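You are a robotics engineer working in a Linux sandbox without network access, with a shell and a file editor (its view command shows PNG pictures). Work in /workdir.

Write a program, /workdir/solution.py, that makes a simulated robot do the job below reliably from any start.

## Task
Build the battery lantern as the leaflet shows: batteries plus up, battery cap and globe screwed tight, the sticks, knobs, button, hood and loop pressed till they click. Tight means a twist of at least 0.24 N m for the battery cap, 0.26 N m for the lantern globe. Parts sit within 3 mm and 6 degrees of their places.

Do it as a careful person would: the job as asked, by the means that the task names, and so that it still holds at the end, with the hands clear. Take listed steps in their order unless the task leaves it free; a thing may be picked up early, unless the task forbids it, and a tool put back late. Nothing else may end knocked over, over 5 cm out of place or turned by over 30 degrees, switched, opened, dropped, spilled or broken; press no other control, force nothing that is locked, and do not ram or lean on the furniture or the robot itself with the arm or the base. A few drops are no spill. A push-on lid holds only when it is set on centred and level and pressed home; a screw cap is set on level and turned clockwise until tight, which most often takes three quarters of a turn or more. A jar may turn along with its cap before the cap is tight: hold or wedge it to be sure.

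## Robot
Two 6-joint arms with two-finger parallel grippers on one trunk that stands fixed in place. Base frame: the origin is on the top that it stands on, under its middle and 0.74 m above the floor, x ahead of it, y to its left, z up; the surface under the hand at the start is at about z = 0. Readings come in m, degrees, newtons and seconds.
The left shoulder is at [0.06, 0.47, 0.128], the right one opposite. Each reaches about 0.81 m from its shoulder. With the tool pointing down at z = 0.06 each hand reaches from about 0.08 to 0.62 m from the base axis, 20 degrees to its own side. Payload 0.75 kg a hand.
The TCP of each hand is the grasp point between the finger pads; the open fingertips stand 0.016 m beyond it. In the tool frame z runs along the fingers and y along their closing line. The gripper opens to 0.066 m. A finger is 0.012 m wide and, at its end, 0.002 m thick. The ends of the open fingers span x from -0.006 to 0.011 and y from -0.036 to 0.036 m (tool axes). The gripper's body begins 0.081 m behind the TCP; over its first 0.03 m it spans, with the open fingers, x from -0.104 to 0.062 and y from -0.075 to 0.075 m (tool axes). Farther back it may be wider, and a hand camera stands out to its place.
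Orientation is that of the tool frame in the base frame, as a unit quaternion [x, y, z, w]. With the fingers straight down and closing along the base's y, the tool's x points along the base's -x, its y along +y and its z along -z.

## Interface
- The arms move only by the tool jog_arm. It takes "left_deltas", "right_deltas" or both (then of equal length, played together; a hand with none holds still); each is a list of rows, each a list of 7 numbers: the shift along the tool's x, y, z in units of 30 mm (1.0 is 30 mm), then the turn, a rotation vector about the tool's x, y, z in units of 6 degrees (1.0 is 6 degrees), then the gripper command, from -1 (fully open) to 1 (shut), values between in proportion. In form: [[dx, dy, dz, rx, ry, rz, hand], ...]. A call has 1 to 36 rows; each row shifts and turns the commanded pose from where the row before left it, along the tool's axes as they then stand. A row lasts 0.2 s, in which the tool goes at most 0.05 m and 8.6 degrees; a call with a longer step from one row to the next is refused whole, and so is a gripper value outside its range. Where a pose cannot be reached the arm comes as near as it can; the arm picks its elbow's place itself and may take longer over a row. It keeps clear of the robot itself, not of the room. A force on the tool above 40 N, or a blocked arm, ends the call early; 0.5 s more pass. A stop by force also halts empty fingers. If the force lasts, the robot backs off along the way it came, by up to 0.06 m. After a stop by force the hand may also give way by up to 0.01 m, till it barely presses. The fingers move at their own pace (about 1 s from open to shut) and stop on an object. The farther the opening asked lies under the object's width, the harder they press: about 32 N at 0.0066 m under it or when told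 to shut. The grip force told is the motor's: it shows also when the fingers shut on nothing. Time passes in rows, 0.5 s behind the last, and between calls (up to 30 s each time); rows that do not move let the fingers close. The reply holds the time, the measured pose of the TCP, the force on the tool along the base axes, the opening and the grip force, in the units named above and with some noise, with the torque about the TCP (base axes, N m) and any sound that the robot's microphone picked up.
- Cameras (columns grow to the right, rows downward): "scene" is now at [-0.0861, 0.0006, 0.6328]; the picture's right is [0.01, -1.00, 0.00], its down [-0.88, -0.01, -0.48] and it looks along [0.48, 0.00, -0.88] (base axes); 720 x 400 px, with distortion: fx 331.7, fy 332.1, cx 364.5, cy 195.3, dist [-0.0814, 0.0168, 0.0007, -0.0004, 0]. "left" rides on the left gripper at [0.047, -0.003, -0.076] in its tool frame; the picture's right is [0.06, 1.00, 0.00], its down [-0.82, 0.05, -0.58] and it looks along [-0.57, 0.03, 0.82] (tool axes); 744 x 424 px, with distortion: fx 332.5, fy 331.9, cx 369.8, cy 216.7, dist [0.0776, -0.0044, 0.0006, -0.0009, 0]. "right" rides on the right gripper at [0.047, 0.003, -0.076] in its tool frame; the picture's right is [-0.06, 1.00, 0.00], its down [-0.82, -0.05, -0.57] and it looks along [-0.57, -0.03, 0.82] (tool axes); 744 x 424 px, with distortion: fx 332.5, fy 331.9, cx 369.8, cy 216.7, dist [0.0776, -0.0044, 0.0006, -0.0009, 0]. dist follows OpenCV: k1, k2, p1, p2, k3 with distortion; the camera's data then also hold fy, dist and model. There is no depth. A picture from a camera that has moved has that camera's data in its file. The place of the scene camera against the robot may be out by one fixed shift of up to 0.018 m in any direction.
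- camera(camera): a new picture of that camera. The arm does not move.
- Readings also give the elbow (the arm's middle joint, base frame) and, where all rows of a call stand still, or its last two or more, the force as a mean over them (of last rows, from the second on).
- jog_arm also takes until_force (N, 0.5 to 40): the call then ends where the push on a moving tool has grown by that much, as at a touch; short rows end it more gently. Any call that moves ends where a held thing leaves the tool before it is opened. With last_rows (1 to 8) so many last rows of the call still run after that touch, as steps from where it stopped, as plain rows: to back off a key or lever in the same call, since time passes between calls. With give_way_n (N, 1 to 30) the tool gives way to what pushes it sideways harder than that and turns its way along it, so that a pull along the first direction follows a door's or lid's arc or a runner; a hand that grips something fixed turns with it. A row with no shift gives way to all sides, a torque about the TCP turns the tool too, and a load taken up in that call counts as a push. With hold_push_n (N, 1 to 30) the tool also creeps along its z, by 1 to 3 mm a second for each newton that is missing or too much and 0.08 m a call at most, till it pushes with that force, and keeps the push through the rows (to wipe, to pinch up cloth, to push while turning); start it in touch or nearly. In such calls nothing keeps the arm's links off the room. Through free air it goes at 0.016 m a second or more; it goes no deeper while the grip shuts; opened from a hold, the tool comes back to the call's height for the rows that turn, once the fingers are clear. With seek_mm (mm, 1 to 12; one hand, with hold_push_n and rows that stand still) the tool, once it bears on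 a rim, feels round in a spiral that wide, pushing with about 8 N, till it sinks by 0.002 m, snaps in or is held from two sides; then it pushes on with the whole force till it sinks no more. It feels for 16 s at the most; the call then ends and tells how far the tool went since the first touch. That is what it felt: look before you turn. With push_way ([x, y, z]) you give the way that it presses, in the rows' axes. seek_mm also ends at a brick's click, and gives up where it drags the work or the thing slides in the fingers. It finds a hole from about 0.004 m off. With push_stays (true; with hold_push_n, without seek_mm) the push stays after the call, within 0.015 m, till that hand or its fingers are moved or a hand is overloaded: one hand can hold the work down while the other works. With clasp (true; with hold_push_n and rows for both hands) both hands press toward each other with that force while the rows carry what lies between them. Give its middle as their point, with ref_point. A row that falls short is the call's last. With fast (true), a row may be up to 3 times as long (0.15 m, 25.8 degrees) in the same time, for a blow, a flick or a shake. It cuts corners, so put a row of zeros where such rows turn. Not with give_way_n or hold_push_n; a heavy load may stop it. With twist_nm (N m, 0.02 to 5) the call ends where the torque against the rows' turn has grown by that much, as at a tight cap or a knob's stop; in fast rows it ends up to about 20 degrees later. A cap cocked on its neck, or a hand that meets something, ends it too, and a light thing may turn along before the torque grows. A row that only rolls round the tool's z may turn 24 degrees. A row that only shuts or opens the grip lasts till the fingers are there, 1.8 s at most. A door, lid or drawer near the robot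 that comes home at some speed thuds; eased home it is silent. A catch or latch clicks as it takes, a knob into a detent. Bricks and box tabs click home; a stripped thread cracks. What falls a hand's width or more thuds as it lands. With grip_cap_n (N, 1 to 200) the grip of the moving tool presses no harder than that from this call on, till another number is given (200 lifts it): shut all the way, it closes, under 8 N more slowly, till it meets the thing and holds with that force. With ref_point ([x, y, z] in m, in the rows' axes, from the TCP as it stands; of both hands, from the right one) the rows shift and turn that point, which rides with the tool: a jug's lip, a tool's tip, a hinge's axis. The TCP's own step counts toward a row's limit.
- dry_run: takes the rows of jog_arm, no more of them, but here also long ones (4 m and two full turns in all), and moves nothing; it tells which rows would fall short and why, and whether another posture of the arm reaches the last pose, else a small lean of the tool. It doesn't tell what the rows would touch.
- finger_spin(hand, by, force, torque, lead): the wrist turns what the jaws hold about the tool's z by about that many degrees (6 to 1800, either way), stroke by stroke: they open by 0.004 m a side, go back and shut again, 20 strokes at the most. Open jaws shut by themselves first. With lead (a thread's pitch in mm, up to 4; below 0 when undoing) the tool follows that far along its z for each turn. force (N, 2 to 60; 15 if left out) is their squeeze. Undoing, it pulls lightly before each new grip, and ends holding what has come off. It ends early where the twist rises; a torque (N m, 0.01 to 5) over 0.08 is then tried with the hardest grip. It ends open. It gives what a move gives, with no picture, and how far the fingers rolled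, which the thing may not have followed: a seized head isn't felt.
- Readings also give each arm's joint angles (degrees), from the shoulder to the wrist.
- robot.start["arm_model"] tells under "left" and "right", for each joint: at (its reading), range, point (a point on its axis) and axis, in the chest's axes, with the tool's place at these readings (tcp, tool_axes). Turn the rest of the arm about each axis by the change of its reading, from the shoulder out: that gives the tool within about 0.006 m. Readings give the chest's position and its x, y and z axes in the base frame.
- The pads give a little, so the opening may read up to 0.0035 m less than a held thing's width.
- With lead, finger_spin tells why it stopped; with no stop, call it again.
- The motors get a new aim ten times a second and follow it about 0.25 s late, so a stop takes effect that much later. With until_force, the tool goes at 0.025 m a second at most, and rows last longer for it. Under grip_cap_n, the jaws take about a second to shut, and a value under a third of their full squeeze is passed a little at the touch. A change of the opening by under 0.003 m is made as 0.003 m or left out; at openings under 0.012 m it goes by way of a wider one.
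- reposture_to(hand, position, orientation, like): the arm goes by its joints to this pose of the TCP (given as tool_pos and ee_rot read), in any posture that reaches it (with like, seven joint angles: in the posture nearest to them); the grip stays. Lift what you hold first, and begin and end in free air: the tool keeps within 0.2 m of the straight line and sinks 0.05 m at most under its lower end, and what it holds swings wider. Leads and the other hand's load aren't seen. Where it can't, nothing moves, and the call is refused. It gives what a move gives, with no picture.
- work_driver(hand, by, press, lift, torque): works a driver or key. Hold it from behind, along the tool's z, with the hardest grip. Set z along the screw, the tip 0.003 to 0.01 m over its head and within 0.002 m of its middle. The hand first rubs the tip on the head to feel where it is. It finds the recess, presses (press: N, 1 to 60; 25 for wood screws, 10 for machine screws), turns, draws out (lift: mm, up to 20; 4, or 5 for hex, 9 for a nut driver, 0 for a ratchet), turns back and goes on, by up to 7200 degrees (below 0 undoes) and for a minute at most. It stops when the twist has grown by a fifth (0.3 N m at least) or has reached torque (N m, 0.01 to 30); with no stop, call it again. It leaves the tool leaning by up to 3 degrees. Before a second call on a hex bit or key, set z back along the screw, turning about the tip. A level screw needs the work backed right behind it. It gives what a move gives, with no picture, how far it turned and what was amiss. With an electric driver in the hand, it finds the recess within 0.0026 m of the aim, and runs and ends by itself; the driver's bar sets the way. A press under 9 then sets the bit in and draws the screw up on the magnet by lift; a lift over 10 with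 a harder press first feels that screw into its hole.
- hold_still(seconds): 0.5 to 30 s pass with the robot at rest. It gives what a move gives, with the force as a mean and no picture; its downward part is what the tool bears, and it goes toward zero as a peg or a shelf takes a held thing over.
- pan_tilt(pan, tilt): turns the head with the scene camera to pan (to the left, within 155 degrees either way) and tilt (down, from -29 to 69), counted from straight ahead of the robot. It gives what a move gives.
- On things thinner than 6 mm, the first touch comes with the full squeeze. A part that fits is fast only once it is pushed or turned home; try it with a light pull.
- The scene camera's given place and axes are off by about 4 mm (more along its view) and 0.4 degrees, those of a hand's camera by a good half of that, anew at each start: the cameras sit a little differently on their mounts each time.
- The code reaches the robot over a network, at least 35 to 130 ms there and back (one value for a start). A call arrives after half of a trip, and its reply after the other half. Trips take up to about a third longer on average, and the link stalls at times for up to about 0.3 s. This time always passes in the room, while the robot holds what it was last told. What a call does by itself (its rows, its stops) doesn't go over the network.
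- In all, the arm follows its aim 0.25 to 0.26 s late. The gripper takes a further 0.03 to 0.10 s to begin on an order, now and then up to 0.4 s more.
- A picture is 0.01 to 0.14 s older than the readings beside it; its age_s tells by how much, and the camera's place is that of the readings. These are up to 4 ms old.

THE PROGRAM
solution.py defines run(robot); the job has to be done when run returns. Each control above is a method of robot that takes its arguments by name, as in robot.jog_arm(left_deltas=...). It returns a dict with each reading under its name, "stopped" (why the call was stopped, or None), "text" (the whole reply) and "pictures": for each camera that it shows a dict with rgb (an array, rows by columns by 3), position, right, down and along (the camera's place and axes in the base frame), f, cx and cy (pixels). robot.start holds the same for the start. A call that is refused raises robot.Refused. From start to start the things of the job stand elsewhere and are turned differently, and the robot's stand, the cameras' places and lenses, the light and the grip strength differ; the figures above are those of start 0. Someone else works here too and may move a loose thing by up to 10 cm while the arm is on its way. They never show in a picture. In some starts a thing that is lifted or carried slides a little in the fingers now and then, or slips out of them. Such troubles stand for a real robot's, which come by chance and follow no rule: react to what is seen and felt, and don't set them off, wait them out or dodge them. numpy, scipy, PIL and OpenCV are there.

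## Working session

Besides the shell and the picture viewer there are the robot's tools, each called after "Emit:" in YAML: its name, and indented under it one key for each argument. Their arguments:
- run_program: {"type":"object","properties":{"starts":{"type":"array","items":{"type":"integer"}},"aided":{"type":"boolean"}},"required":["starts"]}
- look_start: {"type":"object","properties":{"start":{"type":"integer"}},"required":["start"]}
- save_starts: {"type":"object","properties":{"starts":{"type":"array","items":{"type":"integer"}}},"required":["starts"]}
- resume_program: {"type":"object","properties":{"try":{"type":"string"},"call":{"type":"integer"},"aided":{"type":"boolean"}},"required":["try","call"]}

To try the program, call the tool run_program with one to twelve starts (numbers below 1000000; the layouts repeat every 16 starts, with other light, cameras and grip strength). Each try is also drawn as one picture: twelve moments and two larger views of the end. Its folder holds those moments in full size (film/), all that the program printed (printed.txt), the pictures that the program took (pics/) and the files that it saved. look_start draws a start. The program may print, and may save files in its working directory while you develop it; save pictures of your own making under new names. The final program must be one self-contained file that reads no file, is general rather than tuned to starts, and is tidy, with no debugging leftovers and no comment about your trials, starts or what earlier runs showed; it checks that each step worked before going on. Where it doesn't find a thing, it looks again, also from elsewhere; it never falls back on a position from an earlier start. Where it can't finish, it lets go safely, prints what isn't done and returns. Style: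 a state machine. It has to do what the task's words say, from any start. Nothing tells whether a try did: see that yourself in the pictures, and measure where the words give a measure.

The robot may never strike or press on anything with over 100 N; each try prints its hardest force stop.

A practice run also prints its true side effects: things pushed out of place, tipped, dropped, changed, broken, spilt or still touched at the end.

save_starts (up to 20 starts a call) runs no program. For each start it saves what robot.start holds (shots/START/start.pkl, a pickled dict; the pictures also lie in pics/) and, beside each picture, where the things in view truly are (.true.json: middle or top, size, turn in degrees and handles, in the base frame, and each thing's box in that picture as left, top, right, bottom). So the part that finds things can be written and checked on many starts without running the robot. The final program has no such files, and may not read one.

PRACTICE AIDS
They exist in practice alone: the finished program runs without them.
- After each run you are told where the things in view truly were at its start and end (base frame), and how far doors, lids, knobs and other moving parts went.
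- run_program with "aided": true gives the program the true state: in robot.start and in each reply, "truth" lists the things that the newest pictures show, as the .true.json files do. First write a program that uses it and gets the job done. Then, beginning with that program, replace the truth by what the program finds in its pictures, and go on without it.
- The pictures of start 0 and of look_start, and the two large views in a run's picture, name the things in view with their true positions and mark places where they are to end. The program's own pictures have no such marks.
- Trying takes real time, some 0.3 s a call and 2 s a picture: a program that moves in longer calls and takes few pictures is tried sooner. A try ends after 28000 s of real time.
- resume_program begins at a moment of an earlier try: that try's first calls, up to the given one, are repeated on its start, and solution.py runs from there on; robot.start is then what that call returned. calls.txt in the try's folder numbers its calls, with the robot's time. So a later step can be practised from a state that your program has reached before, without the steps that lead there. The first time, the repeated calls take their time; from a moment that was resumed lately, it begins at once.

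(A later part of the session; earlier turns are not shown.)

```bash
cd /workdir; cat src/a_geo.py src/b_models.py
```

```text
"""Builds the battery lantern with two arms, as a state machine.

Each arm first calibrates itself on its own fingers and on the lantern's foot. The head camera finds the parts, the hand
cameras fit edge models to them, and every part is then taken, aligned, pushed or screwed home, and checked.
Shapes are written in millimetres; everything else is in metres and radians unless a name says otherwise.
"""
import re

import cv2
import numpy as np
from scipy.ndimage import gaussian_filter1d
from scipy.optimize import least_squares
from scipy.spatial import ConvexHull
from scipy.spatial.transform import Rotation

MM = 0.001
DEG = np.pi / 180
UP = np.array([0.0, 0.0, 1.0])


# ---------------------------------------------------------------- poses

def turn(vector):
    return cv2.Rodrigues(np.array(vector, float))[0]


def turn_of(matrix):
    return Rotation.from_matrix(matrix).as_rotvec()


def pose(rotation=None, position=(0, 0, 0)):
    result = np.eye(4)
    if rotation is not None:
        result[:3, :3] = rotation
    result[:3, 3] = position
    return result


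def inverse(frame):
    return pose(frame[:3, :3].T, -frame[:3, :3].T @ frame[:3, 3])


def apply(frame, points):
    return np.asarray(points) @ frame[:3, :3].T + frame[:3, 3]


def shifted(frame, shift):
    return pose(frame[:3, :3], frame[:3, 3] + shift)


def nudged(frame, change):
    """The frame shifted by change[:3] and turned about its own origin by change[3:], in the parent's axes."""
    return pose(turn(change[3:6]) @ frame[:3, :3], frame[:3, 3] + change[:3])


def change_between(frame, origin):
    return np.r_[frame[:3, 3] - origin[:3, 3], turn_of(frame[:3, :3] @ origin[:3, :3].T)]


def unit(vectors):
    return vectors / np.maximum(np.linalg.norm(vectors, axis=-1, keepdims=True), 1e-12)


def swing(source, target):
    """The shortest rotation that takes one direction to another."""
    axis = np.cross(source, target)
    return turn(unit(axis) * np.arctan2(np.linalg.norm(axis), np.dot(source, target)))


def follower(old, new):
    """The motion that takes one frame's origin and z axis to another's, without turning about that axis."""
    return pose(swing(old[:3, 2], new[:3, 2]), new[:3, 3]) @ pose(None, -old[:3, 3])


def heading(vector):
    return np.arctan2(vector[1], vector[0])


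def spread(shift_mm, turn_deg):
    """The covariance of a pose from its standard deviations."""
    return np.diag(np.r_[np.ones(3) * shift_mm * MM, np.ones(3) * turn_deg * DEG] ** 2)


# ---------------------------------------------------------------- pictures and edge models

class View:
    """A picture with its camera; screens are solids that may hide things in it."""

    def __init__(self, picture):
        left, _, right = np.linalg.svd(np.array([picture["right"], picture["down"], picture["along"]]).T)
        self.frame = pose(left @ right, picture["position"])
        self.focal = np.array([picture["f"], picture.get("fy", picture["f"])])
        self.centre = np.array([picture["cx"], picture["cy"]])
        self.distortion = np.array(picture.get("dist", np.zeros(5)), float)
        self.image = np.asarray(picture["rgb"], np.float32)
        self.height, self.width = self.image.shape[:2]
        self.screens = []

    @property
    def eye(self):
        return self.frame[:3, 3]

    def project(self, points):
        local = (points - self.eye) @ self.frame[:3, :3]
        depth = np.maximum(local[..., 2], 1e-3)
        x, y = np.clip(local[..., 0] / depth, -2, 2), np.clip(local[..., 1] / depth, -2, 2)
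        k1, k2, p1, p2, k3 = self.distortion
        square = x * x + y * y
        gain = 1 + square * (k1 + square * (k2 + square * k3))
        return np.stack([x * gain + 2 * p1 * x * y + p2 * (square + 2 * x * x),
                         y * gain + p1 * (square + 2 * y * y) + 2 * p2 * x * y], -1) * self.focal + self.centre

    def rays(self, pixels):
        matrix = np.array([[self.focal[0], 0, self.centre[0]], [0, self.focal[1], self.centre[1]], [0, 0, 1]])
        flat = cv2.undistortPointsIter(np.array(pixels, float).reshape(-1, 1, 2), matrix, self.distortion,
                                       None, None, (3, 30, 1e-9)).reshape(-1, 2)
        return unit(np.c_[flat, np.ones(len(flat))] @ self.frame[:3, :3].T)

    def on_level(self, pixels, height):
        rays = self.rays(pixels)
        return self.eye + rays * ((height - self.eye[2]) / np.minimum(rays[:, 2], -1e-3))[:, None]

    def inside(self, pixels, margin=3):
        return ((pixels > margin) & (pixels < np.array([self.width, self.height]) - 1 - margin)).all(-1)

    def colours(self, pixels, blend=cv2.INTER_LINEAR):
        grid = np.atleast_3d(pixels).reshape(len(pixels), -1, 2).astype(np.float32)
        found = cv2.remap(self.image, grid[..., 0], grid[..., 1], blend, borderMode=cv2.BORDER_REPLICATE)
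        return found.reshape(pixels.shape[:-1] + (3,))


# The colour step expected across an edge, from outside to inside; ANY takes a step of any colour.
ANY = (0, 0, 0)
GREEN = (-0.7, 1.4, -0.7)
DARK = (-0.6, -0.6, -0.6)
LIGHT = (0.6, 0.6, 0.6)
PALE = (-0.2, 0, 1.2)
RED = (0.5, -1.2, 0)
YELLOW = (0.5, 0.6, -1.0)
BLUE = (-0.9, -0.3, 0.6)
ORANGE = (0.8, -0.4, -0.9)
STEEL = (1.2, -0.6, 0.6)


class Shape:
    """Edges to look for and solids that hide them.

    An edge is a row of circles swept along a curve: its silhouette counts while the surface normal lies within
    `half` degrees of the middle normal, and otherwise it may show as a crease. Inside is to the left of the curve.
    """

    def __init__(self, tint=ANY):
        self.rows = np.zeros((0, 18))
        self.solids = []
        self.tint = tint

    def paint(self, tint):
        self.tint = tint
        return self

    def sweep(self, centres, tangents, normals, radius, half, crease, step=None):
        count = len(centres)
        fixed = [radius * MM, np.cos(half * DEG), crease, *self.tint, *(self.tint if step is None else step)]
        rows = np.c_[centres * MM, np.broadcast_to(tangents, (count, 3)), np.broadcast_to(normals, (count, 3)),
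                     np.tile(fixed, (count, 1))]
        self.rows = np.vstack([self.rows, rows])
        return self

    def rim(self, radius, height, count, at=(0, 0), fillet=0, facing=45, half=45, crease=1, arc=(0, 360), step=None):
        angles = (arc[0] + (np.arange(count) + 0.5) * (arc[1] - arc[0]) / count) * DEG
        outward = np.c_[np.cos(angles), np.sin(angles), 0 * angles]
        normals = outward * np.cos(facing * DEG) + UP * np.sin(facing * DEG)
        inset = fillet / np.cos(half * DEG) if half < 90 else 0
        return self.sweep(outward * radius + [*at, height] - inset * normals, np.cross(UP, outward), normals,
                          fillet, half, crease, step)

    def edge(self, start, end, count, normal=(0, 0, 1), fillet=0, half=45, crease=1, step=None):
        start, end, normal = np.array(start, float), np.array(end, float), unit(np.array(normal, float))
        centres = start + ((np.arange(count) + 0.5) / count)[:, None] * (end - start)
        return self.sweep(centres - fillet / np.cos(half * DEG) * normal, unit(end - start), normal,
                          fillet, half, crease, step)

    def wall(self, radius, low, high, count, at=(0, 0), normal=(1, 0, 0), half=180):
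        centres = np.c_[np.tile(at, (count, 1)), low + (np.arange(count) + 0.5) / count * (high - low)]
        return self.sweep(centres, UP, unit(np.array(normal, float)), radius, half, 0)

    def tube(self, inner, outer, low, high, at=(0, 0), skin=0.4):
        sizes = [inner + skin if inner else 0, outer - skin, low + skin, high - skin, *at]
        self.solids.append((np.eye(4), "tube", np.array(sizes) * MM))
        return self

    def hull(self, corners, skin=0.4):
        planes = np.unique(ConvexHull(np.array(corners, float) * MM).equations.round(6), axis=0)
        planes[:, 3] += skin * MM
        self.solids.append((np.eye(4), "hull", planes))
        return self

    def join(self, other, frame=np.eye(4), edges=True):
        if edges:
            rows, back = other.rows, frame[:3, :3].T
            moved = np.c_[apply(frame, rows[:, :3]), rows[:, 3:6] @ back, rows[:, 6:9] @ back, rows[:, 9:]]
            self.rows = np.vstack([self.rows, moved])
        self.solids += other.placed(frame)
        return self

    def placed(self, frame):
        return [(frame @ local, kind, sizes) for local, kind, sizes in self.solids]

    def outline(self, eye):
        """Points, directions, weights and colour steps of all edges as they show from a place."""
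        rows = self.rows
        centres, tangents, normals, radii = rows[:, :3], rows[:, 3:6], rows[:, 6:9], rows[:, 9:10]
        sight = eye - centres
        sight = sight - tangents * (sight * tangents).sum(1, keepdims=True)
        sine = np.clip(radii / np.linalg.norm(sight, axis=1, keepdims=True), 0, 1)
        sight = unit(sight)
        aside = np.cross(tangents, sight) * np.sqrt(1 - sine ** 2)
        sides = [sine * sight + aside, sine * sight - aside]
        shows = [((side * normals).sum(1) >= rows[:, 10]) & (sine[:, 0] < 1) for side in sides]
        crease = rows[:, 11] * (~shows[0] & ~shows[1] & ((sight * normals).sum(1) > 0))
        return (np.vstack([centres + radii * way for way in (*sides, normals)]),
                np.vstack([tangents, -tangents, tangents]), np.r_[shows[0], shows[1], crease],
                np.vstack([rows[:, 12:15], rows[:, 12:15], rows[:, 15:18]]))


def hidden(points, eye, solids):
    """Which points lie in or behind one of the solids, seen from the eye."""
    result = np.zeros(len(points), bool)
    for frame, kind, sizes in solids:
        back = inverse(frame)
        start = apply(back, points)
        way = apply(back, eye) - start
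        way[abs(way) < 1e-9] = 1e-9
        if kind == "hull":
            rate = way @ sizes[:, :3].T
            rate[abs(rate) < 1e-12] = 1e-12
            reach = -(start @ sizes[:, :3].T + sizes[:, 3]) / rate
            result |= np.where(rate < 0, reach, 0).max(1, initial=0) < np.where(rate > 0, reach, 1).min(1, initial=1)
        else:
            ends = (sizes[2:4, None] - start[:, 2]) / way[:, 2]
            first, last = np.maximum(ends.min(0), 0), np.minimum(ends.max(0), 1)
            flat, flat_way = start[:, :2] - sizes[4:], way[:, :2]
            nearest = np.clip(-(flat * flat_way).sum(1) / (flat_way ** 2).sum(1), first, last)
            radii = [np.linalg.norm(flat + along[:, None] * flat_way, axis=1) for along in (nearest, first, last)]
            result |= (first < last) & (radii[0] < sizes[1]) & (np.maximum(radii[1], radii[2]) > sizes[0])
    return result


class Outline:
    """The visible edge points of a shape in a view, with the inward normals in the picture."""

    def __init__(self, shape, view, frame):
        eye = apply(inverse(frame), view.eye)
        points, ways, weights, steps = shape.outline(eye)
        index = np.flatnonzero(weights > 0)
        world = apply(frame, points[index])
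        pixels = view.project(world)
        along = view.project(world + 1e-4 * ways[index] @ frame[:3, :3].T) - pixels
        keep = (np.linalg.norm(along, axis=1) > 1e-3) & view.inside(pixels)
        keep &= ~hidden(points[index], eye, shape.solids) & ~hidden(world, view.eye, view.screens)
        self.view, self.index = view, index[keep]
        self.points, self.weights, self.steps = points[self.index], weights[self.index], steps[self.index]
        self.pixels, self.along = pixels[keep], unit(along[keep])
        self.normals = np.c_[self.along[:, 1], -self.along[:, 0]]

    def match(self, scale):
        """For each point the offset in pixels to the likeliest edge along its normal, and that edge's strength."""
        reach = int(2 * scale + 3)
        offsets = np.arange(-reach, reach + 0.01, 0.5)
        line = self.pixels[:, None] + self.normals[:, None] * offsets[None, :, None]
        profile = sum(self.view.colours(line + side * self.along[:, None], cv2.INTER_CUBIC) for side in (-1, 0, 1)) / 3
        slope = 2 * gaussian_filter1d(profile, 1.2, axis=1, order=1)[:, 4:-4]
        response = np.where(self.steps.any(1)[:, None], np.maximum((slope * self.steps[:, None]).sum(-1), 0),
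                            np.linalg.norm(slope, axis=-1))
        before, middle, after = response[:, :-2], response[:, 1:-1], response[:, 2:]
        peak = (middle >= before) & (middle > after)
        place = offsets[5:-5] + peak * 0.25 * (before - after) / np.minimum(before - 2 * middle + after, -1e-6)
        score = peak * np.sqrt(np.maximum(middle - 2, 0)) * np.exp(-0.5 * (place / scale) ** 2)
        best = np.arange(len(score)), score.argmax(1)
        return place[best], (score[best] > 0) * np.clip((middle[best] - 2) / 5, 0, 1)

    def best_shift(self, reach):
        """The shift in pixels at which the outline as a whole meets the most edges."""
        smooth = cv2.GaussianBlur(self.view.image, (0, 0), 1.2)
        slopes = np.dstack([cv2.Sobel(smooth, cv2.CV_32F, 1, 0), cv2.Sobel(smooth, cv2.CV_32F, 0, 1)]) / 8
        slopes = np.pad(slopes, ((reach, reach), (reach, reach), (0, 0)))
        size = 2 * reach + 1
        votes = np.zeros((size, size))
        for (u, v), (a, b), step in zip(self.pixels.round().astype(int), self.normals, self.steps):
            patch = slopes[v:v + size, u:u + size]
            across, along = a * patch[..., :3] + b * patch[..., 3:], b * patch[..., :3] - a * patch[..., 3:]
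            if step.any():
                votes += np.clip(across @ step - 0.7 * abs(along @ step), 0, 6)
            else:
                votes += np.clip(np.linalg.norm(across, axis=-1) - 0.7 * np.linalg.norm(along, axis=-1), 0, 6)
        row, column = np.unravel_index(votes.argmax(), votes.shape)
        return np.array([column - reach, row - reach], float)

    def slopes(self, frame):
        """How far each point moves along its normal for a small change of the frame."""
        here = self.view.project(apply(frame, self.points))
        moved = [self.view.project(apply(nudged(frame, change * 1e-5), self.points)) for change in np.eye(6)]
        return ((np.array(moved) - here) * self.normals).sum(-1).T / 1e-5


class Fit:
    """The pose of a shape in one or more views, near a guess of the given covariance."""

    def __init__(self, shape, views, guess, covariance, search=0, start=None, scales=(4, 3, 2, 1.5, 1, 1)):
        views = views if isinstance(views, list) else [views]
        self.frame = (guess if start is None else start).copy()
        self.quality, self.count, self.information = 0.0, 0, np.zeros((6, 6))
        prior = np.linalg.inv(covariance)
        if search:
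            self.search(Outline(shape, views[-1], self.frame), search, covariance)
        for scale in scales:
            outlines = [outline for outline in (Outline(shape, view, self.frame) for view in views) if len(outline.index)]
            if not outlines:
                break
            offsets, strengths = (np.concatenate(values) for values in zip(*(line.match(scale) for line in outlines)))
            slopes = np.vstack([line.slopes(self.frame) for line in outlines])
            weights = np.concatenate([line.weights for line in outlines])
            known, change = change_between(self.frame, guess), np.zeros(6)
            for _ in range(3):
                misses = offsets - slopes @ change
                trust = weights * strengths / (1 + (2 * misses / scale) ** 2) / scale ** 2
                self.information = slopes.T @ (slopes * trust[:, None])
                change = np.linalg.solve(self.information + prior, slopes.T @ (trust * offsets) - prior @ known)
            self.frame = nudged(self.frame, change)
            self.quality = float((weights * strengths * (abs(misses) < 1)).sum() / weights.sum())
            self.count = len(weights)
        self.covariance = np.linalg.inv(self.information + prior)

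    def search(self, outline, reach, covariance):
        if len(outline.index):
            shift, slopes = outline.best_shift(reach), outline.slopes(self.frame)
            normal = slopes.T @ slopes + np.linalg.inv(covariance)
            self.frame = nudged(self.frame, np.linalg.solve(normal, slopes.T @ (outline.normals @ shift)))


# ---------------------------------------------------------------- the hand and the parts

NECK = np.array([16.1, 0])
PINS = {"black knob": (-40.1, 28.2), "red button": (-40.1, 0), "white knob": (-40.1, -28.2)}
THIRDS = np.array([[np.cos(angle), np.sin(angle)] for angle in np.array([0, 120, 240]) * DEG])
TUBES = NECK + 15 * THIRDS
SOCKETS = 12.5 * THIRDS
PAD = np.array([2.7, 0, 12]) * MM
DOWN = np.diag([-1.0, 1, -1])

# Sections of one finger in the tool's frame: z, least and greatest x, inner and outer y from the fingertip's face.
FINGER = np.array([[16, -2, 7.8, 0, 2.1], [6, -5.6, 11.4, 1, 7], [-8, -10.7, 16.4, 2.4, 13],
                   [-30, -18.7, 24.3, 4.6, 22], [-48, -29, 31, 4.6, 28], [-68, -26, 26, 4.6, 28]])
PALM = np.array([(x, y, z) for x in (-28, 0, 24) for y in range(-76, 77, 19) for z in (-68, -100)]
                + [(x, y, z) for x, z in ((36, -76), (48, -69), (60, -82)) for y in (-8, 8)]
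                + [(x, y, z) for x, z in ((-45, -108), (-68, -92), (-90, -82), (-111, -122), (-83, -140)) for y in (-22, 0, 22)]
                + [(x, y, z) for x in (-35, 35) for y in (-40, 40) for z in (-140, -190, -235)])


def finger_corners(width, sections=FINGER):
    return [[(x, side * (width / 2 + y), z) for z, *sizes in sections for x in sizes[:2] for y in sizes[2:]]
            for side in (-1, 1)]


def hand_points(width):
    """Points on the hand's skin for an opening, in metres."""
    sections = np.vstack([FINGER, (FINGER[1:] + FINGER[:-1]) / 2])
    return np.vstack([*finger_corners(width / MM, sections), PALM]) * MM


def finger_shape(width):
    shape = Shape(DARK)
    for side in (-1, 1):
        for *ends, count in (((14.27, 15.8, -16), (7.82, 2.08, 15.91), 40), ((6, -0.04, 15.91), (-2, -0.06, 15.91), 14),
                             ((-2, -0.06, 15.91), (-18.68, 4.6, -30), 40)):
            start, end = [(x, side * (width / 2 + y), z) for x, y, z in ends][::side]
            shape.edge(start, end, count, (1, 0, -1), half=0)
    return shape


def finger_screens(width, tool):
    shape = Shape()
    for corners in finger_corners(width / MM, FINGER[[0, 2, 3]]) + finger_corners(width / MM, FINGER[3:]):
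        shape.hull(corners, -0.7)
    return shape.placed(tool)


def foot_shape(bare=True):
    """The foot on its board; bare while the battery tubes still show."""
    shape, long, wide, corner, top = Shape(GREEN), 56, 44, 11.7, 19.3
    for side in (-1, 1):
        shape.edge([side * long, -side * (wide - corner), top], [side * long, side * (wide - corner), top], 24, (side, 0, 1), 1, crease=0)
        shape.edge([side * (long - corner), side * wide, top], [-side * (long - corner), side * wide, top], 30, (0, side, 1), 1, crease=0)
    for quarter, (a, b) in enumerate([(1, 1), (-1, 1), (-1, -1), (1, -1)]):
        at, arc = (a * (long - corner), b * (wide - corner)), (90 * quarter, 90 * quarter + 90)
        shape.paint(GREEN).rim(corner, top, 6, at, 1, crease=0, arc=arc).wall(corner, 7, top - 1, 3, at, (a, b, 0), 45)
        shape.rim(corner, 6, 6, at, facing=-45, arc=arc).paint(PALE).rim(3.24, 6.37, 20, (a * 69.1, b * 59.1))
    shape.hull([(a * (long - u), b * (wide - v), z) for a in (-1, 1) for b in (-1, 1) for z in (6, top - 0.5) for u, v in ((0.5, 7), (7, 0.5))])
    shape.paint(GREEN).wall(29.1, top, 36, 8, NECK).tube(23, 29.1, 0, 36, NECK).tube(23, 25, 0, 54, NECK)
    for at in PINS.values():
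        shape.paint(STEEL).rim(2.67, 28.5, 12, at, 0.4).tube(0, 2.67, 0, 28.5, at)
    if bare:
        shape.paint(GREEN).rim(23, 54, 60, NECK, facing=135, step=DARK)
        for at in TUBES:
            shape.paint(LIGHT).rim(9.75, 53.4, 20, at).rim(8.55, 53.4, 20, at, facing=135, step=DARK).tube(8.55, 9.75, 0, 53.4, at)
    return shape


def knob_shape(tint, radius):
    return (Shape(tint).rim(radius, 14.8, 40, fillet=1.2, crease=0.3, step=LIGHT).rim(radius, 0, 40, facing=-45, fillet=0.3)
            .wall(radius, 1, 13, 8).tube(0, radius, 0, 14.4))


def battery_shape():
    return (Shape(BLUE).rim(6.9, 0, 24, facing=-45, fillet=0.5).wall(6.9, 1, 35, 20).rim(6.9, 36, 24, facing=0, half=0, step=YELLOW)
            .paint(ANY).wall(6.9, 37, 48, 5).paint((-0.5, -0.4, 1.2)).rim(6.9, 49, 24, fillet=0.6, crease=0.5).tube(0, 6.9, 0, 49))


def stick_shape():
    return (Shape(YELLOW).rim(5.87, 66, 24, fillet=1.5, crease=0).wall(5.87, 18, 64, 24).rim(5.87, 16.9, 20, facing=0, half=0)
            .tube(0, 5.87, 16.9, 65.4).paint(PALE).wall(6.8, 8.7, 16.9, 4).rim(6.8, 8.7, 24, facing=-45).tube(0, 6.8, 8.7, 16.9))


def ring_shape():
    return (Shape(ORANGE).rim(29, 8, 60, fillet=0.5, crease=0.3, step=LIGHT).rim(29, 0, 60, facing=-45, fillet=0.5).wall(29, 1, 7, 3)
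            .rim(25, 8, 60, facing=135, fillet=0.5, crease=0.3, step=DARK).rim(25, 0, 60, facing=-135, fillet=0.5).tube(25, 29, 0, 8))


def reflector_shape():
    return (Shape((-0.5, -0.2, 1.2)).rim(22, 9.5, 60, facing=35, half=35).paint(ANY).rim(6.05, 20, 20, fillet=0.6)
            .wall(6.05, 14, 19, 3).rim(22, 0, 40, facing=-45).tube(0, 22, 0, 9.5).tube(0, 6.05, 0, 19.7))


def cap_shape():
    shape = (Shape(DARK).rim(29, 0, 60, facing=-45, fillet=0.5).wall(29, 1, 27.5, 10).rim(29, 28.5, 60, fillet=0.5, crease=0.3, step=LIGHT)
             .rim(24, 44.5, 60, fillet=0.5, crease=0.3, step=LIGHT).rim(22, 44.5, 60, facing=135, crease=0.5, step=DARK)
             .tube(0, 29, 0, 28.5).tube(22, 24, 0, 44.5).tube(0, 24, 0, 35.5))
    for at in SOCKETS:
        shape.paint(LIGHT).rim(6.64, 44.6, 24, at).rim(4, 44.6, 16, at, facing=135, step=DARK).tube(0, 6.64, 0, 44.6, at)
    return shape


def hood_shape():
    return (Shape(GREEN).rim(35.6, 9.9, 80, facing=35, half=35, crease=0.2, step=LIGHT).rim(35.6, 7, 80, facing=-45)
            .rim(14.8, 29, 40, fillet=0.6, step=LIGHT).rim(14.8, 18, 40, facing=35, half=0, step=DARK)
            .paint(DARK).wall(14.8, 18, 28, 4).wall(3.85, 29, 36, 3).rim(3.85, 29, 14, half=0)
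            .paint(ANY).rim(3.85, 37, 16, fillet=0.6, step=LIGHT).tube(0, 35.6, 7, 9.9).tube(0, 14.8, 0, 29).tube(0, 3.85, 0, 37))


def globe_shape():
    return (Shape(GREEN).rim(28.2, 0, 60, facing=-45, crease=0).wall(28.2, 1, 11, 5).rim(28.2, 11.8, 60, step=(0.7, -1.4, 0.7))
            .rim(26.6, 0, 60, facing=-135, crease=0).tube(26.6, 28.2, 0, 11.8)
            .paint(PALE).wall(27.6, 13, 87, 20).wall(25, 13, 87, 20).rim(27.6, 87.5, 60))


BOW = pose(turn([0, np.pi / 2, 0]), [0, 0, 25.2 * MM])


def loop_shape():
    bow = Shape(DARK).rim(13.1, 0, 48, fillet=2.1, half=180, crease=0).tube(11, 15.2, -1.3, 1.3)
    return (Shape(DARK).rim(8.8, 0, 30, facing=-45, fillet=0.4, crease=0).wall(8.8, 1, 11.7, 8).rim(8.8, 12.7, 30, fillet=0.6, crease=0)
            .tube(0, 8.8, 0, 12.7).join(bow, BOW))


# How surfaces differ from the table: the logarithms of red by green and of green by blue, and half that of green.
TONES = {"black": (-0.12, -0.26, -0.47), "white": (-0.19, -0.32, 0.17), "red": (0.75, -0.1, -0.45), "green": (-0.62, -0.01, -0.11),
         "blue": (-0.25, -0.62, -0.32), "gold": (-0.02, 0.05, -0.04), "steel": (-0.12, -0.36, 0.05), "orange": (0.35, 0.32, -0.19),
         "yellow": (-0.04, 0.72, 0.06), "glass": (-0.16, -0.29, 0.05), "paper": (-0.22, -0.34, 0.24)}


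def circle(radius, height, count=16):
    angles = np.arange(count) * 2 * np.pi / count
    return np.c_[radius * np.cos(angles), radius * np.sin(angles), np.full(count, height)]


def drum(tone, radius, low, high, at=(0, 0)):
    """A convex patch of one tone for the sketch of a part."""
    return [(tone, (np.vstack([circle(radius, low), circle(radius, high)]) + [*at, 0]) * MM)]


def hoop(tone, inner, outer, low, high, frame=np.eye(4)):
    corners = np.stack([circle(radius, z) for radius in (inner, outer) for z in (low, high)], 1) * MM
    return [(tone, apply(frame, np.vstack([corners[index - 1], corners[index]]))) for index in range(len(corners))]


def resting(tilt, height, doubt=0):
    """The frame of a part at rest over the origin, with its top tipped toward x, and how unusual that rest is."""
    return pose(turn([0, tilt * DEG, 0]), [0, 0, height * MM]), doubt


UPRIGHT = (-55, -45, -30, -20, -10, 0, 10, 20, 30, 38, 45, 55)
SIDEWAYS = (-115, -100, -90, -75, -65, 60, 65, 70, 80, 90, 100, 115)


class Kind:
    """A kind of part, upright with its origin at the bottom.

    The profile lists radius, bottom and top of its sections, and the rests are the ways it can stand or lie. The fingers
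    take it where it is `width` wide, with their pads `level` over its bottom and `aside` from its axis, at one of the pitches.
    Its sharpness is the least share of its edges that must be found in a picture.
    """

    def __init__(self, name, shape, sketch, profile, rests, width, level, aside=0, count=1, sharpness=0.58, pitches=UPRIGHT):
        self.name, self.shape, self.sketch, self.profile, self.count = name, shape, sketch, np.array(profile) * MM, count
        self.width, self.level, self.aside = width * MM, level * MM, aside * MM
        self.pitches, self.sharpness = np.array(pitches) * DEG, sharpness
        self.radius, self.height = self.profile[:, 0].max(), self.profile[:, 2].max()
        self.middle = UP * self.height / 2
        self.rests = [resting(*rest) for rest in rests]
        self.points = np.vstack([circle(radius, z, 12) for radius, *ends in self.profile for z in ends])

    def grasp(self, pitch, level=None):
        """The tool's frame in the part's frame, closing along y and pitched away from the part's top."""
        rotation = turn([0, pitch, 0]) @ DOWN
        return pose(rotation, [0, self.aside, self.level if level is None else level] - rotation @ PAD)


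def knob_kind(name, tint, tone, radius):
    return Kind(name, knob_shape(tint, radius), drum(tone, radius, 0, 15), [(radius, 0, 15)], [(0, 0)], 2 * radius, 9)


KNOBS = [knob_kind("black knob", DARK, "black", 9.55), knob_kind("red button", RED, "red", 7.35),
         knob_kind("white knob", PALE, "white", 9.55)]
BATTERY = Kind("battery", battery_shape(), drum("blue", 7, 0, 36) + drum("gold", 7, 36, 49) + drum("steel", 7, 49, 50),
               [(7, 0, 50)], [(0, 0), (90, 7, 0.04)], 14, 42, count=3, sharpness=0.45, pitches=UPRIGHT + SIDEWAYS)
CAP = Kind("battery cap", cap_shape(), drum("black", 29, 0, 28.5) + drum("black", 24, 28.5, 44.5)
           + sum((drum("white", 6.6, 44.5, 44.6, at) for at in SOCKETS), []), [(29, 0, 28.5), (24, 28.5, 44.6)], [(0, 0)], 58, 18)
RING = Kind("seal ring", ring_shape(), hoop("orange", 25, 29, 0, 8), [(29, 0, 8)], [(0, 0)], 4, 6.5, 27)
STICK = Kind("led stick", stick_shape(), drum("yellow", 5.9, 17, 66) + drum("steel", 6.8, 8.7, 17),
             [(2, 0, 8.7), (6.8, 8.7, 17), (5.9, 17, 66)], [(0, 1), (90, 7, 0.1)], 11.8, 58, count=3, pitches=UPRIGHT + SIDEWAYS)
REFLECTOR = Kind("reflector cap", reflector_shape(), drum("steel", 22, 0, 9.5) + drum("steel", 6, 9.5, 20),
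                 [(22, 0, 9.5), (6, 9.5, 20)], [(0, 0)], 44, 6.5)
GLOBE = Kind("globe", globe_shape(), drum("glass", 27.5, 11, 88) + hoop("green", 25.5, 28.3, 0, 11),
             [(28.2, 0, 88)], [(90.4, 28.2), (0, 0)], 55.2, 64, sharpness=0.35, pitches=UPRIGHT + SIDEWAYS)
HOOD = Kind("hood", hood_shape(), drum("green", 35.6, 7, 10) + drum("green", 14.8, 10, 29),
            [(26, 0, 7), (35.6, 7, 10), (25, 10, 14), (14.8, 14, 29), (3.9, 29, 37)], [(0, 0)], 29.6, 24.5)
LOOP = Kind("carry loop", loop_shape(), drum("black", 8.8, 0, 12.7) + hoop("black", 11, 15.2, -2, 2, BOW),
            [(8.8, 0, 12.7), (15.2, 20, 30), (8, 30, 40.5)], [(103, 10.5), (0, 0, 0.2)], 17.6, 8, pitches=SIDEWAYS)
FOOT = Kind("foot", foot_shape(), [("green", np.array([(x, y, z) for x in (-55, 55) for y in (-43, 43) for z in (6, 19)]) * MM)]
            + drum("green", 28, 19, 54, NECK) + drum("black", 23, 54, 54.1, NECK), [(60, 0, 54)], [(0, 0)], 0, 0)
HOLDERS = [(0, y) for y in (-48, 0, 48)]
WELLS = [(-44, y) for y in (-48, 0, 48)]
RACK = Kind("rack", None, sum([drum("yellow", 5.9, 28, 77, at) for at in HOLDERS] + [drum("black", 9, 10, 20, at) for at in HOLDERS]
                              + [drum("black", 11, 10, 31.5, at) for at in WELLS], []), [(7, 20, 90)], [(0, 0)], 0, 0)
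KINDS = (STICK, HOOD, GLOBE, CAP, RING, REFLECTOR, LOOP, BATTERY, *KNOBS)
```

```bash
cd /workdir; cat src/c_arm.py src/d_motion.py src/e_space.py src/f_calibrate.py
```

```text
# ---------------------------------------------------------------- the arms

def about(axis, angles):
    """Rotations about the y (1) or z (2) axis by an array of angles."""
    first, second = (2, 0) if axis == 1 else (0, 1)
    result = np.zeros(np.shape(angles) + (3, 3))
    result[..., axis, axis] = 1
    result[..., first, first] = result[..., second, second] = np.cos(angles)
    result[..., second, first], result[..., first, second] = np.sin(angles), -np.sin(angles)
    return result


class Chain:
    """The kinematics of one arm. Joints: waist, shoulder, elbow, forearm roll, wrist pitch, wrist roll."""

    def __init__(self, start, side):
        model = start["arm_model"][side]
        points = np.array(model["point"]) + start["chest position"]
        self.shoulder, elbow, wrist = points[1], points[3], points[5]
        tool = np.array(model["tcp"]) + start["chest position"]
        self.upper, self.fore, self.hand = (np.linalg.norm(b - a) for a, b in
                                            ((self.shoulder, elbow), (elbow, wrist), (wrist, tool)))
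        outward = np.cross(model["axis"][1], UP)
        self.crook = np.arctan2((elbow - self.shoulder) @ outward, elbow[2] - self.shoulder[2]) - model["at"][1] * DEG
        self.limits = np.array(model["range"])[[0, 1, 3, 4, 5, 6]] * DEG

    def links(self, joints):
        """Elbow, wrist and the tool's frame for an array of joint angles."""
        q = np.moveaxis(np.asarray(joints), -1, 0)
        waist = about(2, q[0])
        elbow = self.shoulder + self.upper * (waist @ about(1, q[1] + self.crook))[..., 2]
        forearm = waist @ about(1, q[1] + q[2])
        wrist = elbow + self.fore * forearm[..., 2]
        tool = np.zeros(q.shape[1:] + (4, 4))
        tool[..., :3, :3] = forearm @ about(2, q[3]) @ about(1, q[4]) @ about(2, q[5])
        tool[..., :3, 3], tool[..., 3, 3] = wrist + self.hand * tool[..., :3, 2], 1
        return elbow, wrist, tool

    def forward(self, joints):
        return self.links(joints)[2]

    def backward(self, tools):
        """Joint angles for an array of tool frames; nan where the arm is too short."""
        reach = tools[..., :3, 3] - self.hand * tools[..., :3, 2] - self.shoulder
        distance = np.linalg.norm(reach, axis=-1)
        with np.errstate(invalid="ignore"):
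            bend = np.arccos((distance ** 2 - self.upper ** 2 - self.fore ** 2) / (2 * self.upper * self.fore))
        waist = np.arctan2(reach[..., 1], reach[..., 0])
        lean = np.arccos(reach[..., 2] / distance) - np.arctan2(self.fore * np.sin(bend), self.upper + self.fore * np.cos(bend))
        rest = np.swapaxes(about(2, waist) @ about(1, lean + bend), -1, -2) @ tools[..., :3, :3]
        return np.stack([waist, lean - self.crook, bend + self.crook, np.arctan2(rest[..., 1, 2], rest[..., 0, 2]),
                         np.arccos(np.clip(rest[..., 2, 2], -1, 1)), np.arctan2(rest[..., 2, 1], -rest[..., 2, 0])], -1)

    def jacobian(self, joints):
        here = self.forward(joints)
        return np.array([change_between(self.forward(joints + step * 1e-6), here) for step in np.eye(6)]).T / 1e-6

    def weight(self, joints):
        """The lever of the arm's own weight about each joint, in metres."""
        elbow, wrist, tool = self.links(np.asarray(joints)[..., None, :] + np.eye(7, 6, -1) * 1e-6)
        heights = (elbow[..., 2] + wrist[..., 2] + tool[..., 2, 3]) / 2
        return (heights[..., :1] - heights[..., 1:]) / 1e-6

class Setback(Exception):
    """Something did not go as planned."""


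class Overload(Setback):
    """The force on the tool, or a blocked arm, has ended a move."""


class Link:
    """The robot's controls, with the newest readings and the number of clicks heard, less those that came undone."""

    def __init__(self, robot):
        self.robot, self.state, self.clicks = robot, robot.start, 0

    def call(self, control, **arguments):
        self.state = getattr(self.robot, control)(**arguments)
        for sound in re.findall("snap|click|pop", " ".join(re.findall("heard:.*", self.state["text"]))):
            self.clicks += -1 if sound == "pop" else 1
        return self.state

    def view(self, camera):
        return View(self.robot.camera(camera=camera)["pictures"][camera])


class Arm:
    """One arm with soft joints. Motor angles are as read; joint angles and tool frames are the true ones, as far as the
    flaws are known: an offset for each joint, and the sag of shoulder, elbow and wrist under the arm's weight.
    """

    PLAY = np.array([0.22, 0.65, 0.45, 0.15, 0.15, 0.3]) * DEG
    DROOP = np.array([0, 0.4, -0.2, 0, 0.1, 0]) * DEG
    FINE = np.array([0.05, 0.12, 0.12, 0.1, 0.1, 0.3]) * DEG
    STIFFNESS = np.array([92, 330, 260, 49, 86, 30])

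    def __init__(self, link, side):
        self.link, self.side = link, side
        self.chain = Chain(link.state, side)
        self.flaws = np.zeros(9)
        self.mount = self.told_mount = inverse(self.read_tool) @ View(link.state["pictures"][side]).frame
        self.pictures = 1
        self.grip = 1 - self.width / 0.033
        self.forget()

    def read(self, name):
        return np.array(self.link.state[f"{self.side}_{name}"], float)

    @property
    def width(self):
        return min(float(self.read("width")), 0.066)

    @property
    def read_tool(self):
        return pose(Rotation.from_quat(self.read("ee_rot")).as_matrix(), self.read("tool_pos"))

    @property
    def motors(self):
        return self.chain.backward(self.read_tool)

    @property
    def joints(self):
        return self.motors + self.bend(self.motors, self.flaws)

    @property
    def tool(self):
        return self.chain.forward(self.joints)

    def bend(self, motors, flaws):
        return flaws[:6] + self.chain.weight(motors) * np.r_[0, flaws[6:9], flaws[8], 0]

    def tool_at(self, motors, flaws):
        return self.chain.forward(motors + self.bend(motors, flaws))

    def motors_for(self, joints):
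        return joints - self.bend(joints - self.flaws[:6], self.flaws)

    def joints_for(self, tools):
        return self.chain.backward(tools)

    def look(self):
        """A picture of the hand's camera, placed by the calibrated arm and screened by its fingers."""
        view = self.link.view(self.side)
        self.pictures += 1
        self.told_mount = nudged(self.told_mount, change_between(inverse(self.read_tool) @ view.frame, self.told_mount) / self.pictures)
        view.motors = self.chain.backward(view.frame @ inverse(self.told_mount))
        view.tool = self.tool_at(view.motors, self.flaws)
        view.frame, view.screens = view.tool @ self.mount, finger_screens(self.width, view.tool)
        return view

    def forget(self):
        """Takes the command to be where the arm is."""
        self.aim, self.droop = self.motors, self.DROOP.copy()

    def jog(self, rows):
        """Sends rows; tells whether the command went all the way."""
        reply = self.link.call("jog_arm", **{f"{self.side}_deltas": rows})
        short = "out of reach" in reply["text"]
        if reply["stopped"] or short:
            self.forget()
        if reply["stopped"]:
            raise (Setback if "left the tool" in reply["stopped"] else Overload)(reply["stopped"])
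        return not short

    def rows(self, aims, pace):
        """The rows that lead the command through the given motor angles."""
        passed = [self.aim]
        for aim in aims:
            frames = self.chain.forward(np.linspace(passed[-1], aim, 9))
            steps = np.array([change_between(after, before) for before, after in zip(frames, frames[1:])])
            count = 8 * (np.linalg.norm(steps.reshape(8, 2, 3), axis=2) / [0.047, 8.2 * DEG]).max() / pace
            passed += list(np.linspace(passed[-1], aim, max(1, int(np.ceil(count))) + 1)[1:])
        frames = self.chain.forward(np.array(passed))
        steps = [inverse(before) @ after for before, after in zip(frames, frames[1:])]
        return [[*(step[:3, 3] / 0.03).tolist(), *(turn_of(step[:3, :3]) / (6 * DEG)).tolist(), self.grip] for step in steps]

    def reaches(self, path):
        """Whether the robot would follow the way through some joint angles."""
        reply = self.link.robot.dry_run(**{f"{self.side}_deltas": self.rows(self.motors_for(np.array(path)), 3)[:36]})
        return not any("fall short" in name for name in reply)

    def send(self, aims, pace):
        """Leads the command through motor angles; tells whether it got there."""
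        rows = self.rows(aims, pace)
        if not all(self.jog(rows[first:first + 36]) for first in range(0, len(rows), 36)):
            return False
        self.aim = aims[-1]
        return True

    def follow(self, path, pace=1.0, learn=0.7):
        """Goes through joint angles, leading each joint by its play, and rests in the middle of the play."""
        if np.isnan(path).any():
            raise Setback("the way leads out of reach")
        goal, aims, ways = self.motors, [], np.zeros(6)
        for motors in self.motors_for(np.array(path)):
            moving = abs(motors - goal) > self.FINE
            ways, goal = np.where(moving, np.sign(motors - goal), ways), np.where(moving, motors, goal)
            aims.append(goal + ways * self.PLAY - self.droop)
        if self.send(aims + [aims[-1], goal - self.droop], pace):
            self.droop += learn * (self.motors - goal)
            if abs(self.droop - self.DROOP).max() > 2.5 * DEG:
                note("rebased", self.droop / DEG)
                self.aim, self.droop = self.aim + self.droop - self.DROOP, self.DROOP.copy()

    def line(self, goal, step=0.015):
        """Joint angles along the straight way to a tool frame."""
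        here = self.tool
        change = change_between(goal, here)
        count = int(np.linalg.norm(change[:3]) / step + np.linalg.norm(change[3:]) / 0.15) + 1
        return self.joints_for(np.array([nudged(here, change * (index + 1) / count) for index in range(count)]))

    def slide(self, goal, pace=0.5, touching=False):
        self.follow(self.line(goal), pace, 0 if touching else 0.7)

    def rise(self, height):
        """Goes straight up, as far as that keeps the elbow bent."""
        path = self.line(shifted(self.tool, UP * height), 0.008)
        path = path[path[:, 2] > self.chain.crook + 12 * DEG]
        if len(path):
            self.follow(path, 0.5)

    def settle(self, goal, across=0.8 * MM, along=1.5 * MM, point=PAD, tries=6):
        """Corrects the tool's place until a point of the tool is near enough to where it should be."""
        for _ in range(tries):
            miss = apply(self.tool, point) - apply(goal, point)
            if np.linalg.norm(miss[:2]) < across and abs(miss[2]) < along:
                return
            self.follow([self.joints_for(goal)])

    def lower(self, goal, point=PAD, stride=2.5 * MM):
        """Goes down to a tool frame in strides, each aimed anew; tells whether it got there without meeting anything."""
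        free, stalls = self.read("force")[2], 0
        height = apply(self.tool, point)[2] - apply(goal, point)[2]
        while height > 0.7 * MM and stalls < 3:
            droop = self.droop.copy()
            self.follow([self.joints_for(shifted(goal, UP * max(height - stride, 0)))])
            before, height = height, apply(self.tool, point)[2] - apply(goal, point)[2]
            stalls = stalls + 1 if before - height < 0.4 * MM else 0
            note("   v", show(change_between(self.tool @ pose(None, point), goal @ pose(None, point)))[:3], self.read("force"))
            if self.read("force")[2] > free + 3.5:
                self.droop = droop
                return False
        return stalls < 3

    def seek(self, force):
        """Feels round for a hole under the held part, and pushes it in."""
        self.link.call("jog_arm", **{f"{self.side}_deltas": [[0] * 6 + [self.grip]] * 3}, hold_push_n=force, seek_mm=4,
                       push_way=(-self.read_tool[2, :3]).tolist())
        self.forget()

    def untangle(self, joints):
        """Goes to a posture by the robot's own means if the elbow or the wrist has folded over."""
        if abs(self.read("joint angles")[[0, 1, 3, 4, 5, 6]] * DEG - self.motors).max() > 8 * DEG:
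            tool = self.chain.forward(joints)
            self.link.call("reposture_to", hand=self.side, position=tool[:3, 3].tolist(), like=np.insert(joints / DEG, 2, 0).tolist(),
                           orientation=Rotation.from_matrix(tool[:3, :3]).as_quat().tolist())
            self.forget()

    def open_to(self, width):
        self.grip = float(np.clip(1 - width / 0.033, -1, 1))
        self.jog([[0] * 6 + [self.grip]])

    def press(self, goal, force, point=PAD):
        """Aims so far beyond a tool frame that the joints' springs give a force at a point; tells whether the robot bore it."""
        joints = self.joints_for(goal)
        torques = self.chain.jacobian(joints).T @ np.r_[force, np.cross(goal[:3, :3] @ point, force)]
        wind = torques / self.STIFFNESS
        try:
            return self.send([self.motors_for(joints) + wind + np.clip(2 * wind, -self.PLAY, self.PLAY) - self.droop] * 2, 0.15)
        except Overload:
            return False

# ---------------------------------------------------------------- free space

class Block:
    """An obstacle: a box with rounded upright edges, or a cylinder."""

    def __init__(self, frame, radius, low, high, half=(0, 0)):
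        self.back, self.radius, self.low, self.high, self.half = inverse(frame), radius, low, high, np.array(half)

    def distance(self, points):
        local = apply(self.back, points)
        beyond = np.maximum(abs(local[..., :2]) - self.half, 0)
        flat = np.hypot(beyond[..., 0], beyond[..., 1]) - self.radius
        tall = np.maximum(self.low - local[..., 2], local[..., 2] - self.high)
        return np.where((flat > 0) & (tall > 0), np.hypot(flat, tall), np.maximum(flat, tall))


def carried(tools, points):
    """Points of the tool's frame for an array of tool frames."""
    return points @ np.swapaxes(tools[..., :3, :3], -1, -2) + tools[..., None, :3, 3]


def clearance(points, blocks, far=0.04):
    """The distance from each point of some clouds to the nearest block, up to `far`."""
    middles = points.mean(1)
    extents = np.linalg.norm(points - middles[:, None], axis=2).max(1)
    least = np.full(points.shape[:2], far)
    for block in blocks:
        near = np.flatnonzero(block.distance(middles) < extents + far)
        if len(near):
            least[near] = np.minimum(least[near], block.distance(points[near]))
    return least


def comfortable(arm, joints):
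    """Which postures are well within the joints' ranges and away from the stretched elbow and the straight wrist."""
    low, high = arm.chain.limits.T + np.array([[8], [-8]]) * DEG
    low[[2, 3, 4]], high[3] = (arm.chain.crook + 22 * DEG, -130 * DEG, 14 * DEG), 130 * DEG
    return ((joints > low) & (joints < high)).all(-1)


def gaps(arm, joints, points, blocks):
    """The clearance of each of the hand's points, and of the forearm, from blocks and table, for an array of postures."""
    elbow, wrist, tools = arm.chain.links(joints)
    forearm = wrist[:, None] + np.linspace(0, 0.6, 4)[:, None] * (elbow - wrist)[:, None]
    skin = carried(tools, points)
    return np.c_[np.minimum(clearance(skin, blocks), skin[..., 2]), clearance(forearm, blocks, 0.08) - 0.04]


def room(arm, joints, points, blocks):
    return gaps(arm, joints, points, blocks).min(1)


def strain(arm, joints, points, blocks):
    """How awkward each posture is, by its reach, its twist and its nearness to obstacles; infinite where it is impossible."""
    costs = np.full(len(joints), np.inf)
    able = np.flatnonzero(comfortable(arm, joints))
    if len(able):
        joints = joints[able]
        wanted = np.r_[np.interp(-points[:, 2], [-0.01, 0.07], [0.008, 0.025]), [0.03] * 4]
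        share = gaps(arm, joints, points, blocks) / wanted
        costs[able] = (4 * np.sort(np.maximum(1 - share, 0) ** 2)[:, -12:].mean(1) + 4 * np.maximum(1 - share.min(1), 0) ** 2
                       + 0.1 * joints[:, 5] ** 2 + (np.maximum(60 * DEG - joints[:, 2], 0) / (25 * DEG)) ** 2)
        costs[able[share.min(1) < 0.12]] = np.inf
    return costs


def raised(arm, joints, height, reach=np.inf):
    """The posture with the tool at least at a height, and the wrist drawn in to a reach or as far as that height takes."""
    tool = arm.chain.forward(joints)
    tool[2, 3] = max(tool[2, 3], height)
    wrist = tool[:3, 3] - arm.chain.hand * tool[:3, 2] - arm.chain.shoulder
    radius, most = np.linalg.norm(wrist[:2]), min(reach, np.sqrt(max(0.575 ** 2 - wrist[2] ** 2, 0.05)))
    tool[:2, 3] += wrist[:2] / radius * (np.clip(radius, 0.22, most) - radius)
    return arm.chain.backward(tool)


def detours(arm, start, goal):
    """Lists of postures between two others, the low and short ones first."""
    yield []
    chance = np.random.default_rng(0)
    for height in (0.06, 0.09, 0.12, 0.15, 0.19, 0.23, 0.29):
        first, last = raised(arm, start, height), raised(arm, goal, height)
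        yield [first, last]
        for reach in (0.38, 0.27) if abs(goal - start)[0] > 0.25 else ():
            yield [first, raised(arm, start, height, reach), raised(arm, goal, height, reach), last]
    for _ in range(50):
        first, last = (raised(arm, joints, chance.uniform(0.1, 0.3)) for joints in (start, goal))
        yield [first, (first + last) / 2 + chance.normal(0, [0.3, 0.3, 0.3, 0.1, 0.3, 0.3]), last]


def route(arm, goal, points, blocks, margin=0.022):
    """Joint angles that lead to the goal with room all the way, or else the roomiest way found; and its shortfall."""
    start = arm.joints
    ends = room(arm, np.array([start, goal]), points, blocks) - 2 * MM
    best = None, np.inf
    for vias in detours(arm, start, goal):
        if not vias or comfortable(arm, np.array(vias)).all():
            corners = [start, *vias, goal]
            dense = np.vstack([np.linspace(a, b, int(abs(b - a) @ [30, 30, 20, 12, 12, 6]) + 2) for a, b in zip(corners, corners[1:])])
            places = arm.chain.forward(dense)[:, :3, 3]
            wanted = (ends + 0.2 * np.linalg.norm(places[:, None] - places[[0, -1]], axis=2)).min(1).clip(None, margin)
            shortfall = (wanted - room(arm, dense, points, blocks)).max()
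            if shortfall < best[1] - 1 * MM:
                best = corners[1:], shortfall
            if shortfall < 1 * MM:
                break
    return best


def efforts(arm, tools, opening, blocks, lift, slant=0.06):
    """How awkward each of an array of tool frames is, if it is also to be left straight upward and the fingers close level."""
    above = tools.copy()
    above[..., 2, 3] += lift
    tilts = np.arccos(np.clip(-tools[..., 2, 2], -1, 1))
    points = hand_points(opening)
    able = (tilts < 82 * DEG) & (abs(tools[..., 2, 1]) < slant)
    able[able] = (tools[able][:, 2, :3] @ points.T).min(1) + tools[able][:, 2, 3] > 0
    able[able] = comfortable(arm, arm.joints_for(above[able]))
    costs = np.full(tilts.shape, np.inf)
    costs[able] = strain(arm, arm.joints_for(tools[able]), points, blocks) + (tilts[able] / (25 * DEG)) ** 2
    return costs

# ---------------------------------------------------------------- calibration

def spins(count):
    """Frames turned about z in even steps."""
    return np.array([pose(turn(UP * 2 * np.pi * index / count)) for index in range(count)])


def viewing_tools(arm, point, distances, pitches, count=24, aside=28 * DEG):
    """Tool frames from which the hand's camera has a point well in view, beside the fingers."""
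    sight = np.array([-np.sin(aside), 0, np.cos(aside)])
    tools = [pose(rotation, -rotation @ (arm.mount[:3, 3] + distance * sight))
             for rotation in (turn([0, pitch * DEG, 0]) @ DOWN for pitch in pitches) for distance in distances]
    return (pose(None, point) @ spins(count)[:, None] @ np.array(tools)).reshape(-1, 4, 4)


FLAW_SIZES = np.r_[[0.03] * 6, [0.015] * 3]
SIGHTING_NOISE = np.r_[[0.35 * MM] * 3, [0.13 * DEG] * 3]


def calibration_postures(arm, foot, blocks, count=7):
    """The postures from which pictures of the foot tell most about the arm's flaws, in a short order."""
    joints = arm.joints_for(viewing_tools(arm, foot[:3, 3] + 0.02 * UP, (0.19, 0.24, 0.29), (-45, -25, 0, 20, 35), 12))
    joints = joints[comfortable(arm, joints)]
    joints = joints[room(arm, joints, hand_points(0.066), blocks) > 0.039]
    back = np.linalg.inv(arm.tool_at(joints, arm.flaws)) @ foot
    slopes = np.array([[change_between(frame, foot) for frame in arm.tool_at(joints, arm.flaws + step * 1e-4) @ back]
                       for step in np.diag(FLAW_SIZES)]).transpose(1, 2, 0) / 1e-4
    slopes = np.concatenate([slopes, np.tile(np.eye(6)[:, [0, 1, 5]] * 0.02, (len(joints), 1, 1))], 2) / SIGHTING_NOISE[:, None]
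    gains, known, chosen = slopes.transpose(0, 2, 1) @ slopes, np.eye(12), []
    for _ in range(count):
        chosen.append(np.linalg.slogdet(known + gains)[1].argmax())
        known = known + gains[chosen[-1]]
        gains[chosen[-1]] = 0
    order = [joints[index] for index in chosen]
    order.sort(key=lambda posture: posture[5] - posture[0])
    return order if abs(order[0] - arm.joints)[5] < abs(order[-1] - arm.joints)[5] else order[::-1]


def fit_mount(arm, views):
    """Places the camera on the hand by the outlines of the open fingers."""
    for view in views:
        view.frame, view.screens = np.eye(4), []
    fit = Fit(finger_shape(66), views, inverse(arm.told_mount), spread(3, 0.25), scales=(12, 9, 6, 4, 3, 2, 1, 1))
    if fit.quality > 0.3:
        arm.mount = inverse(fit.frame)


def fit_flaws(sightings, guess):
    """Sets the arms' flaws from sightings {arm: [(motor angles, the foot in the camera's frame)]}; returns the foot's frame."""
    def foot_of(values):
        return nudged(guess, np.r_[values[:2], 0, 0, 0, values[2]])

    def misses(values):
        found = [values[:3] / [0.03, 0.03, 0.1], values[3:4] / 0.01]
        for (arm, seen), flaws in zip(sightings.items(), values[4:].reshape(-1, 9)):
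            found.append(flaws / FLAW_SIZES)
            if seen:
                motors, frames = (np.array(column) for column in zip(*seen))
                frames[:, :3, 3] *= 1 + values[3]
                found += [change_between(frame, foot_of(values)) / SIGHTING_NOISE for frame in arm.tool_at(motors, flaws) @ arm.mount @ frames]
        return np.concatenate(found)

    result = least_squares(misses, np.r_[np.zeros(4), *(arm.flaws for arm in sightings)], x_scale=0.01, loss="soft_l1", f_scale=2)
    for arm, flaws in zip(sightings, result.x[4:].reshape(-1, 9)):
        arm.flaws = flaws
    return foot_of(result.x)
```

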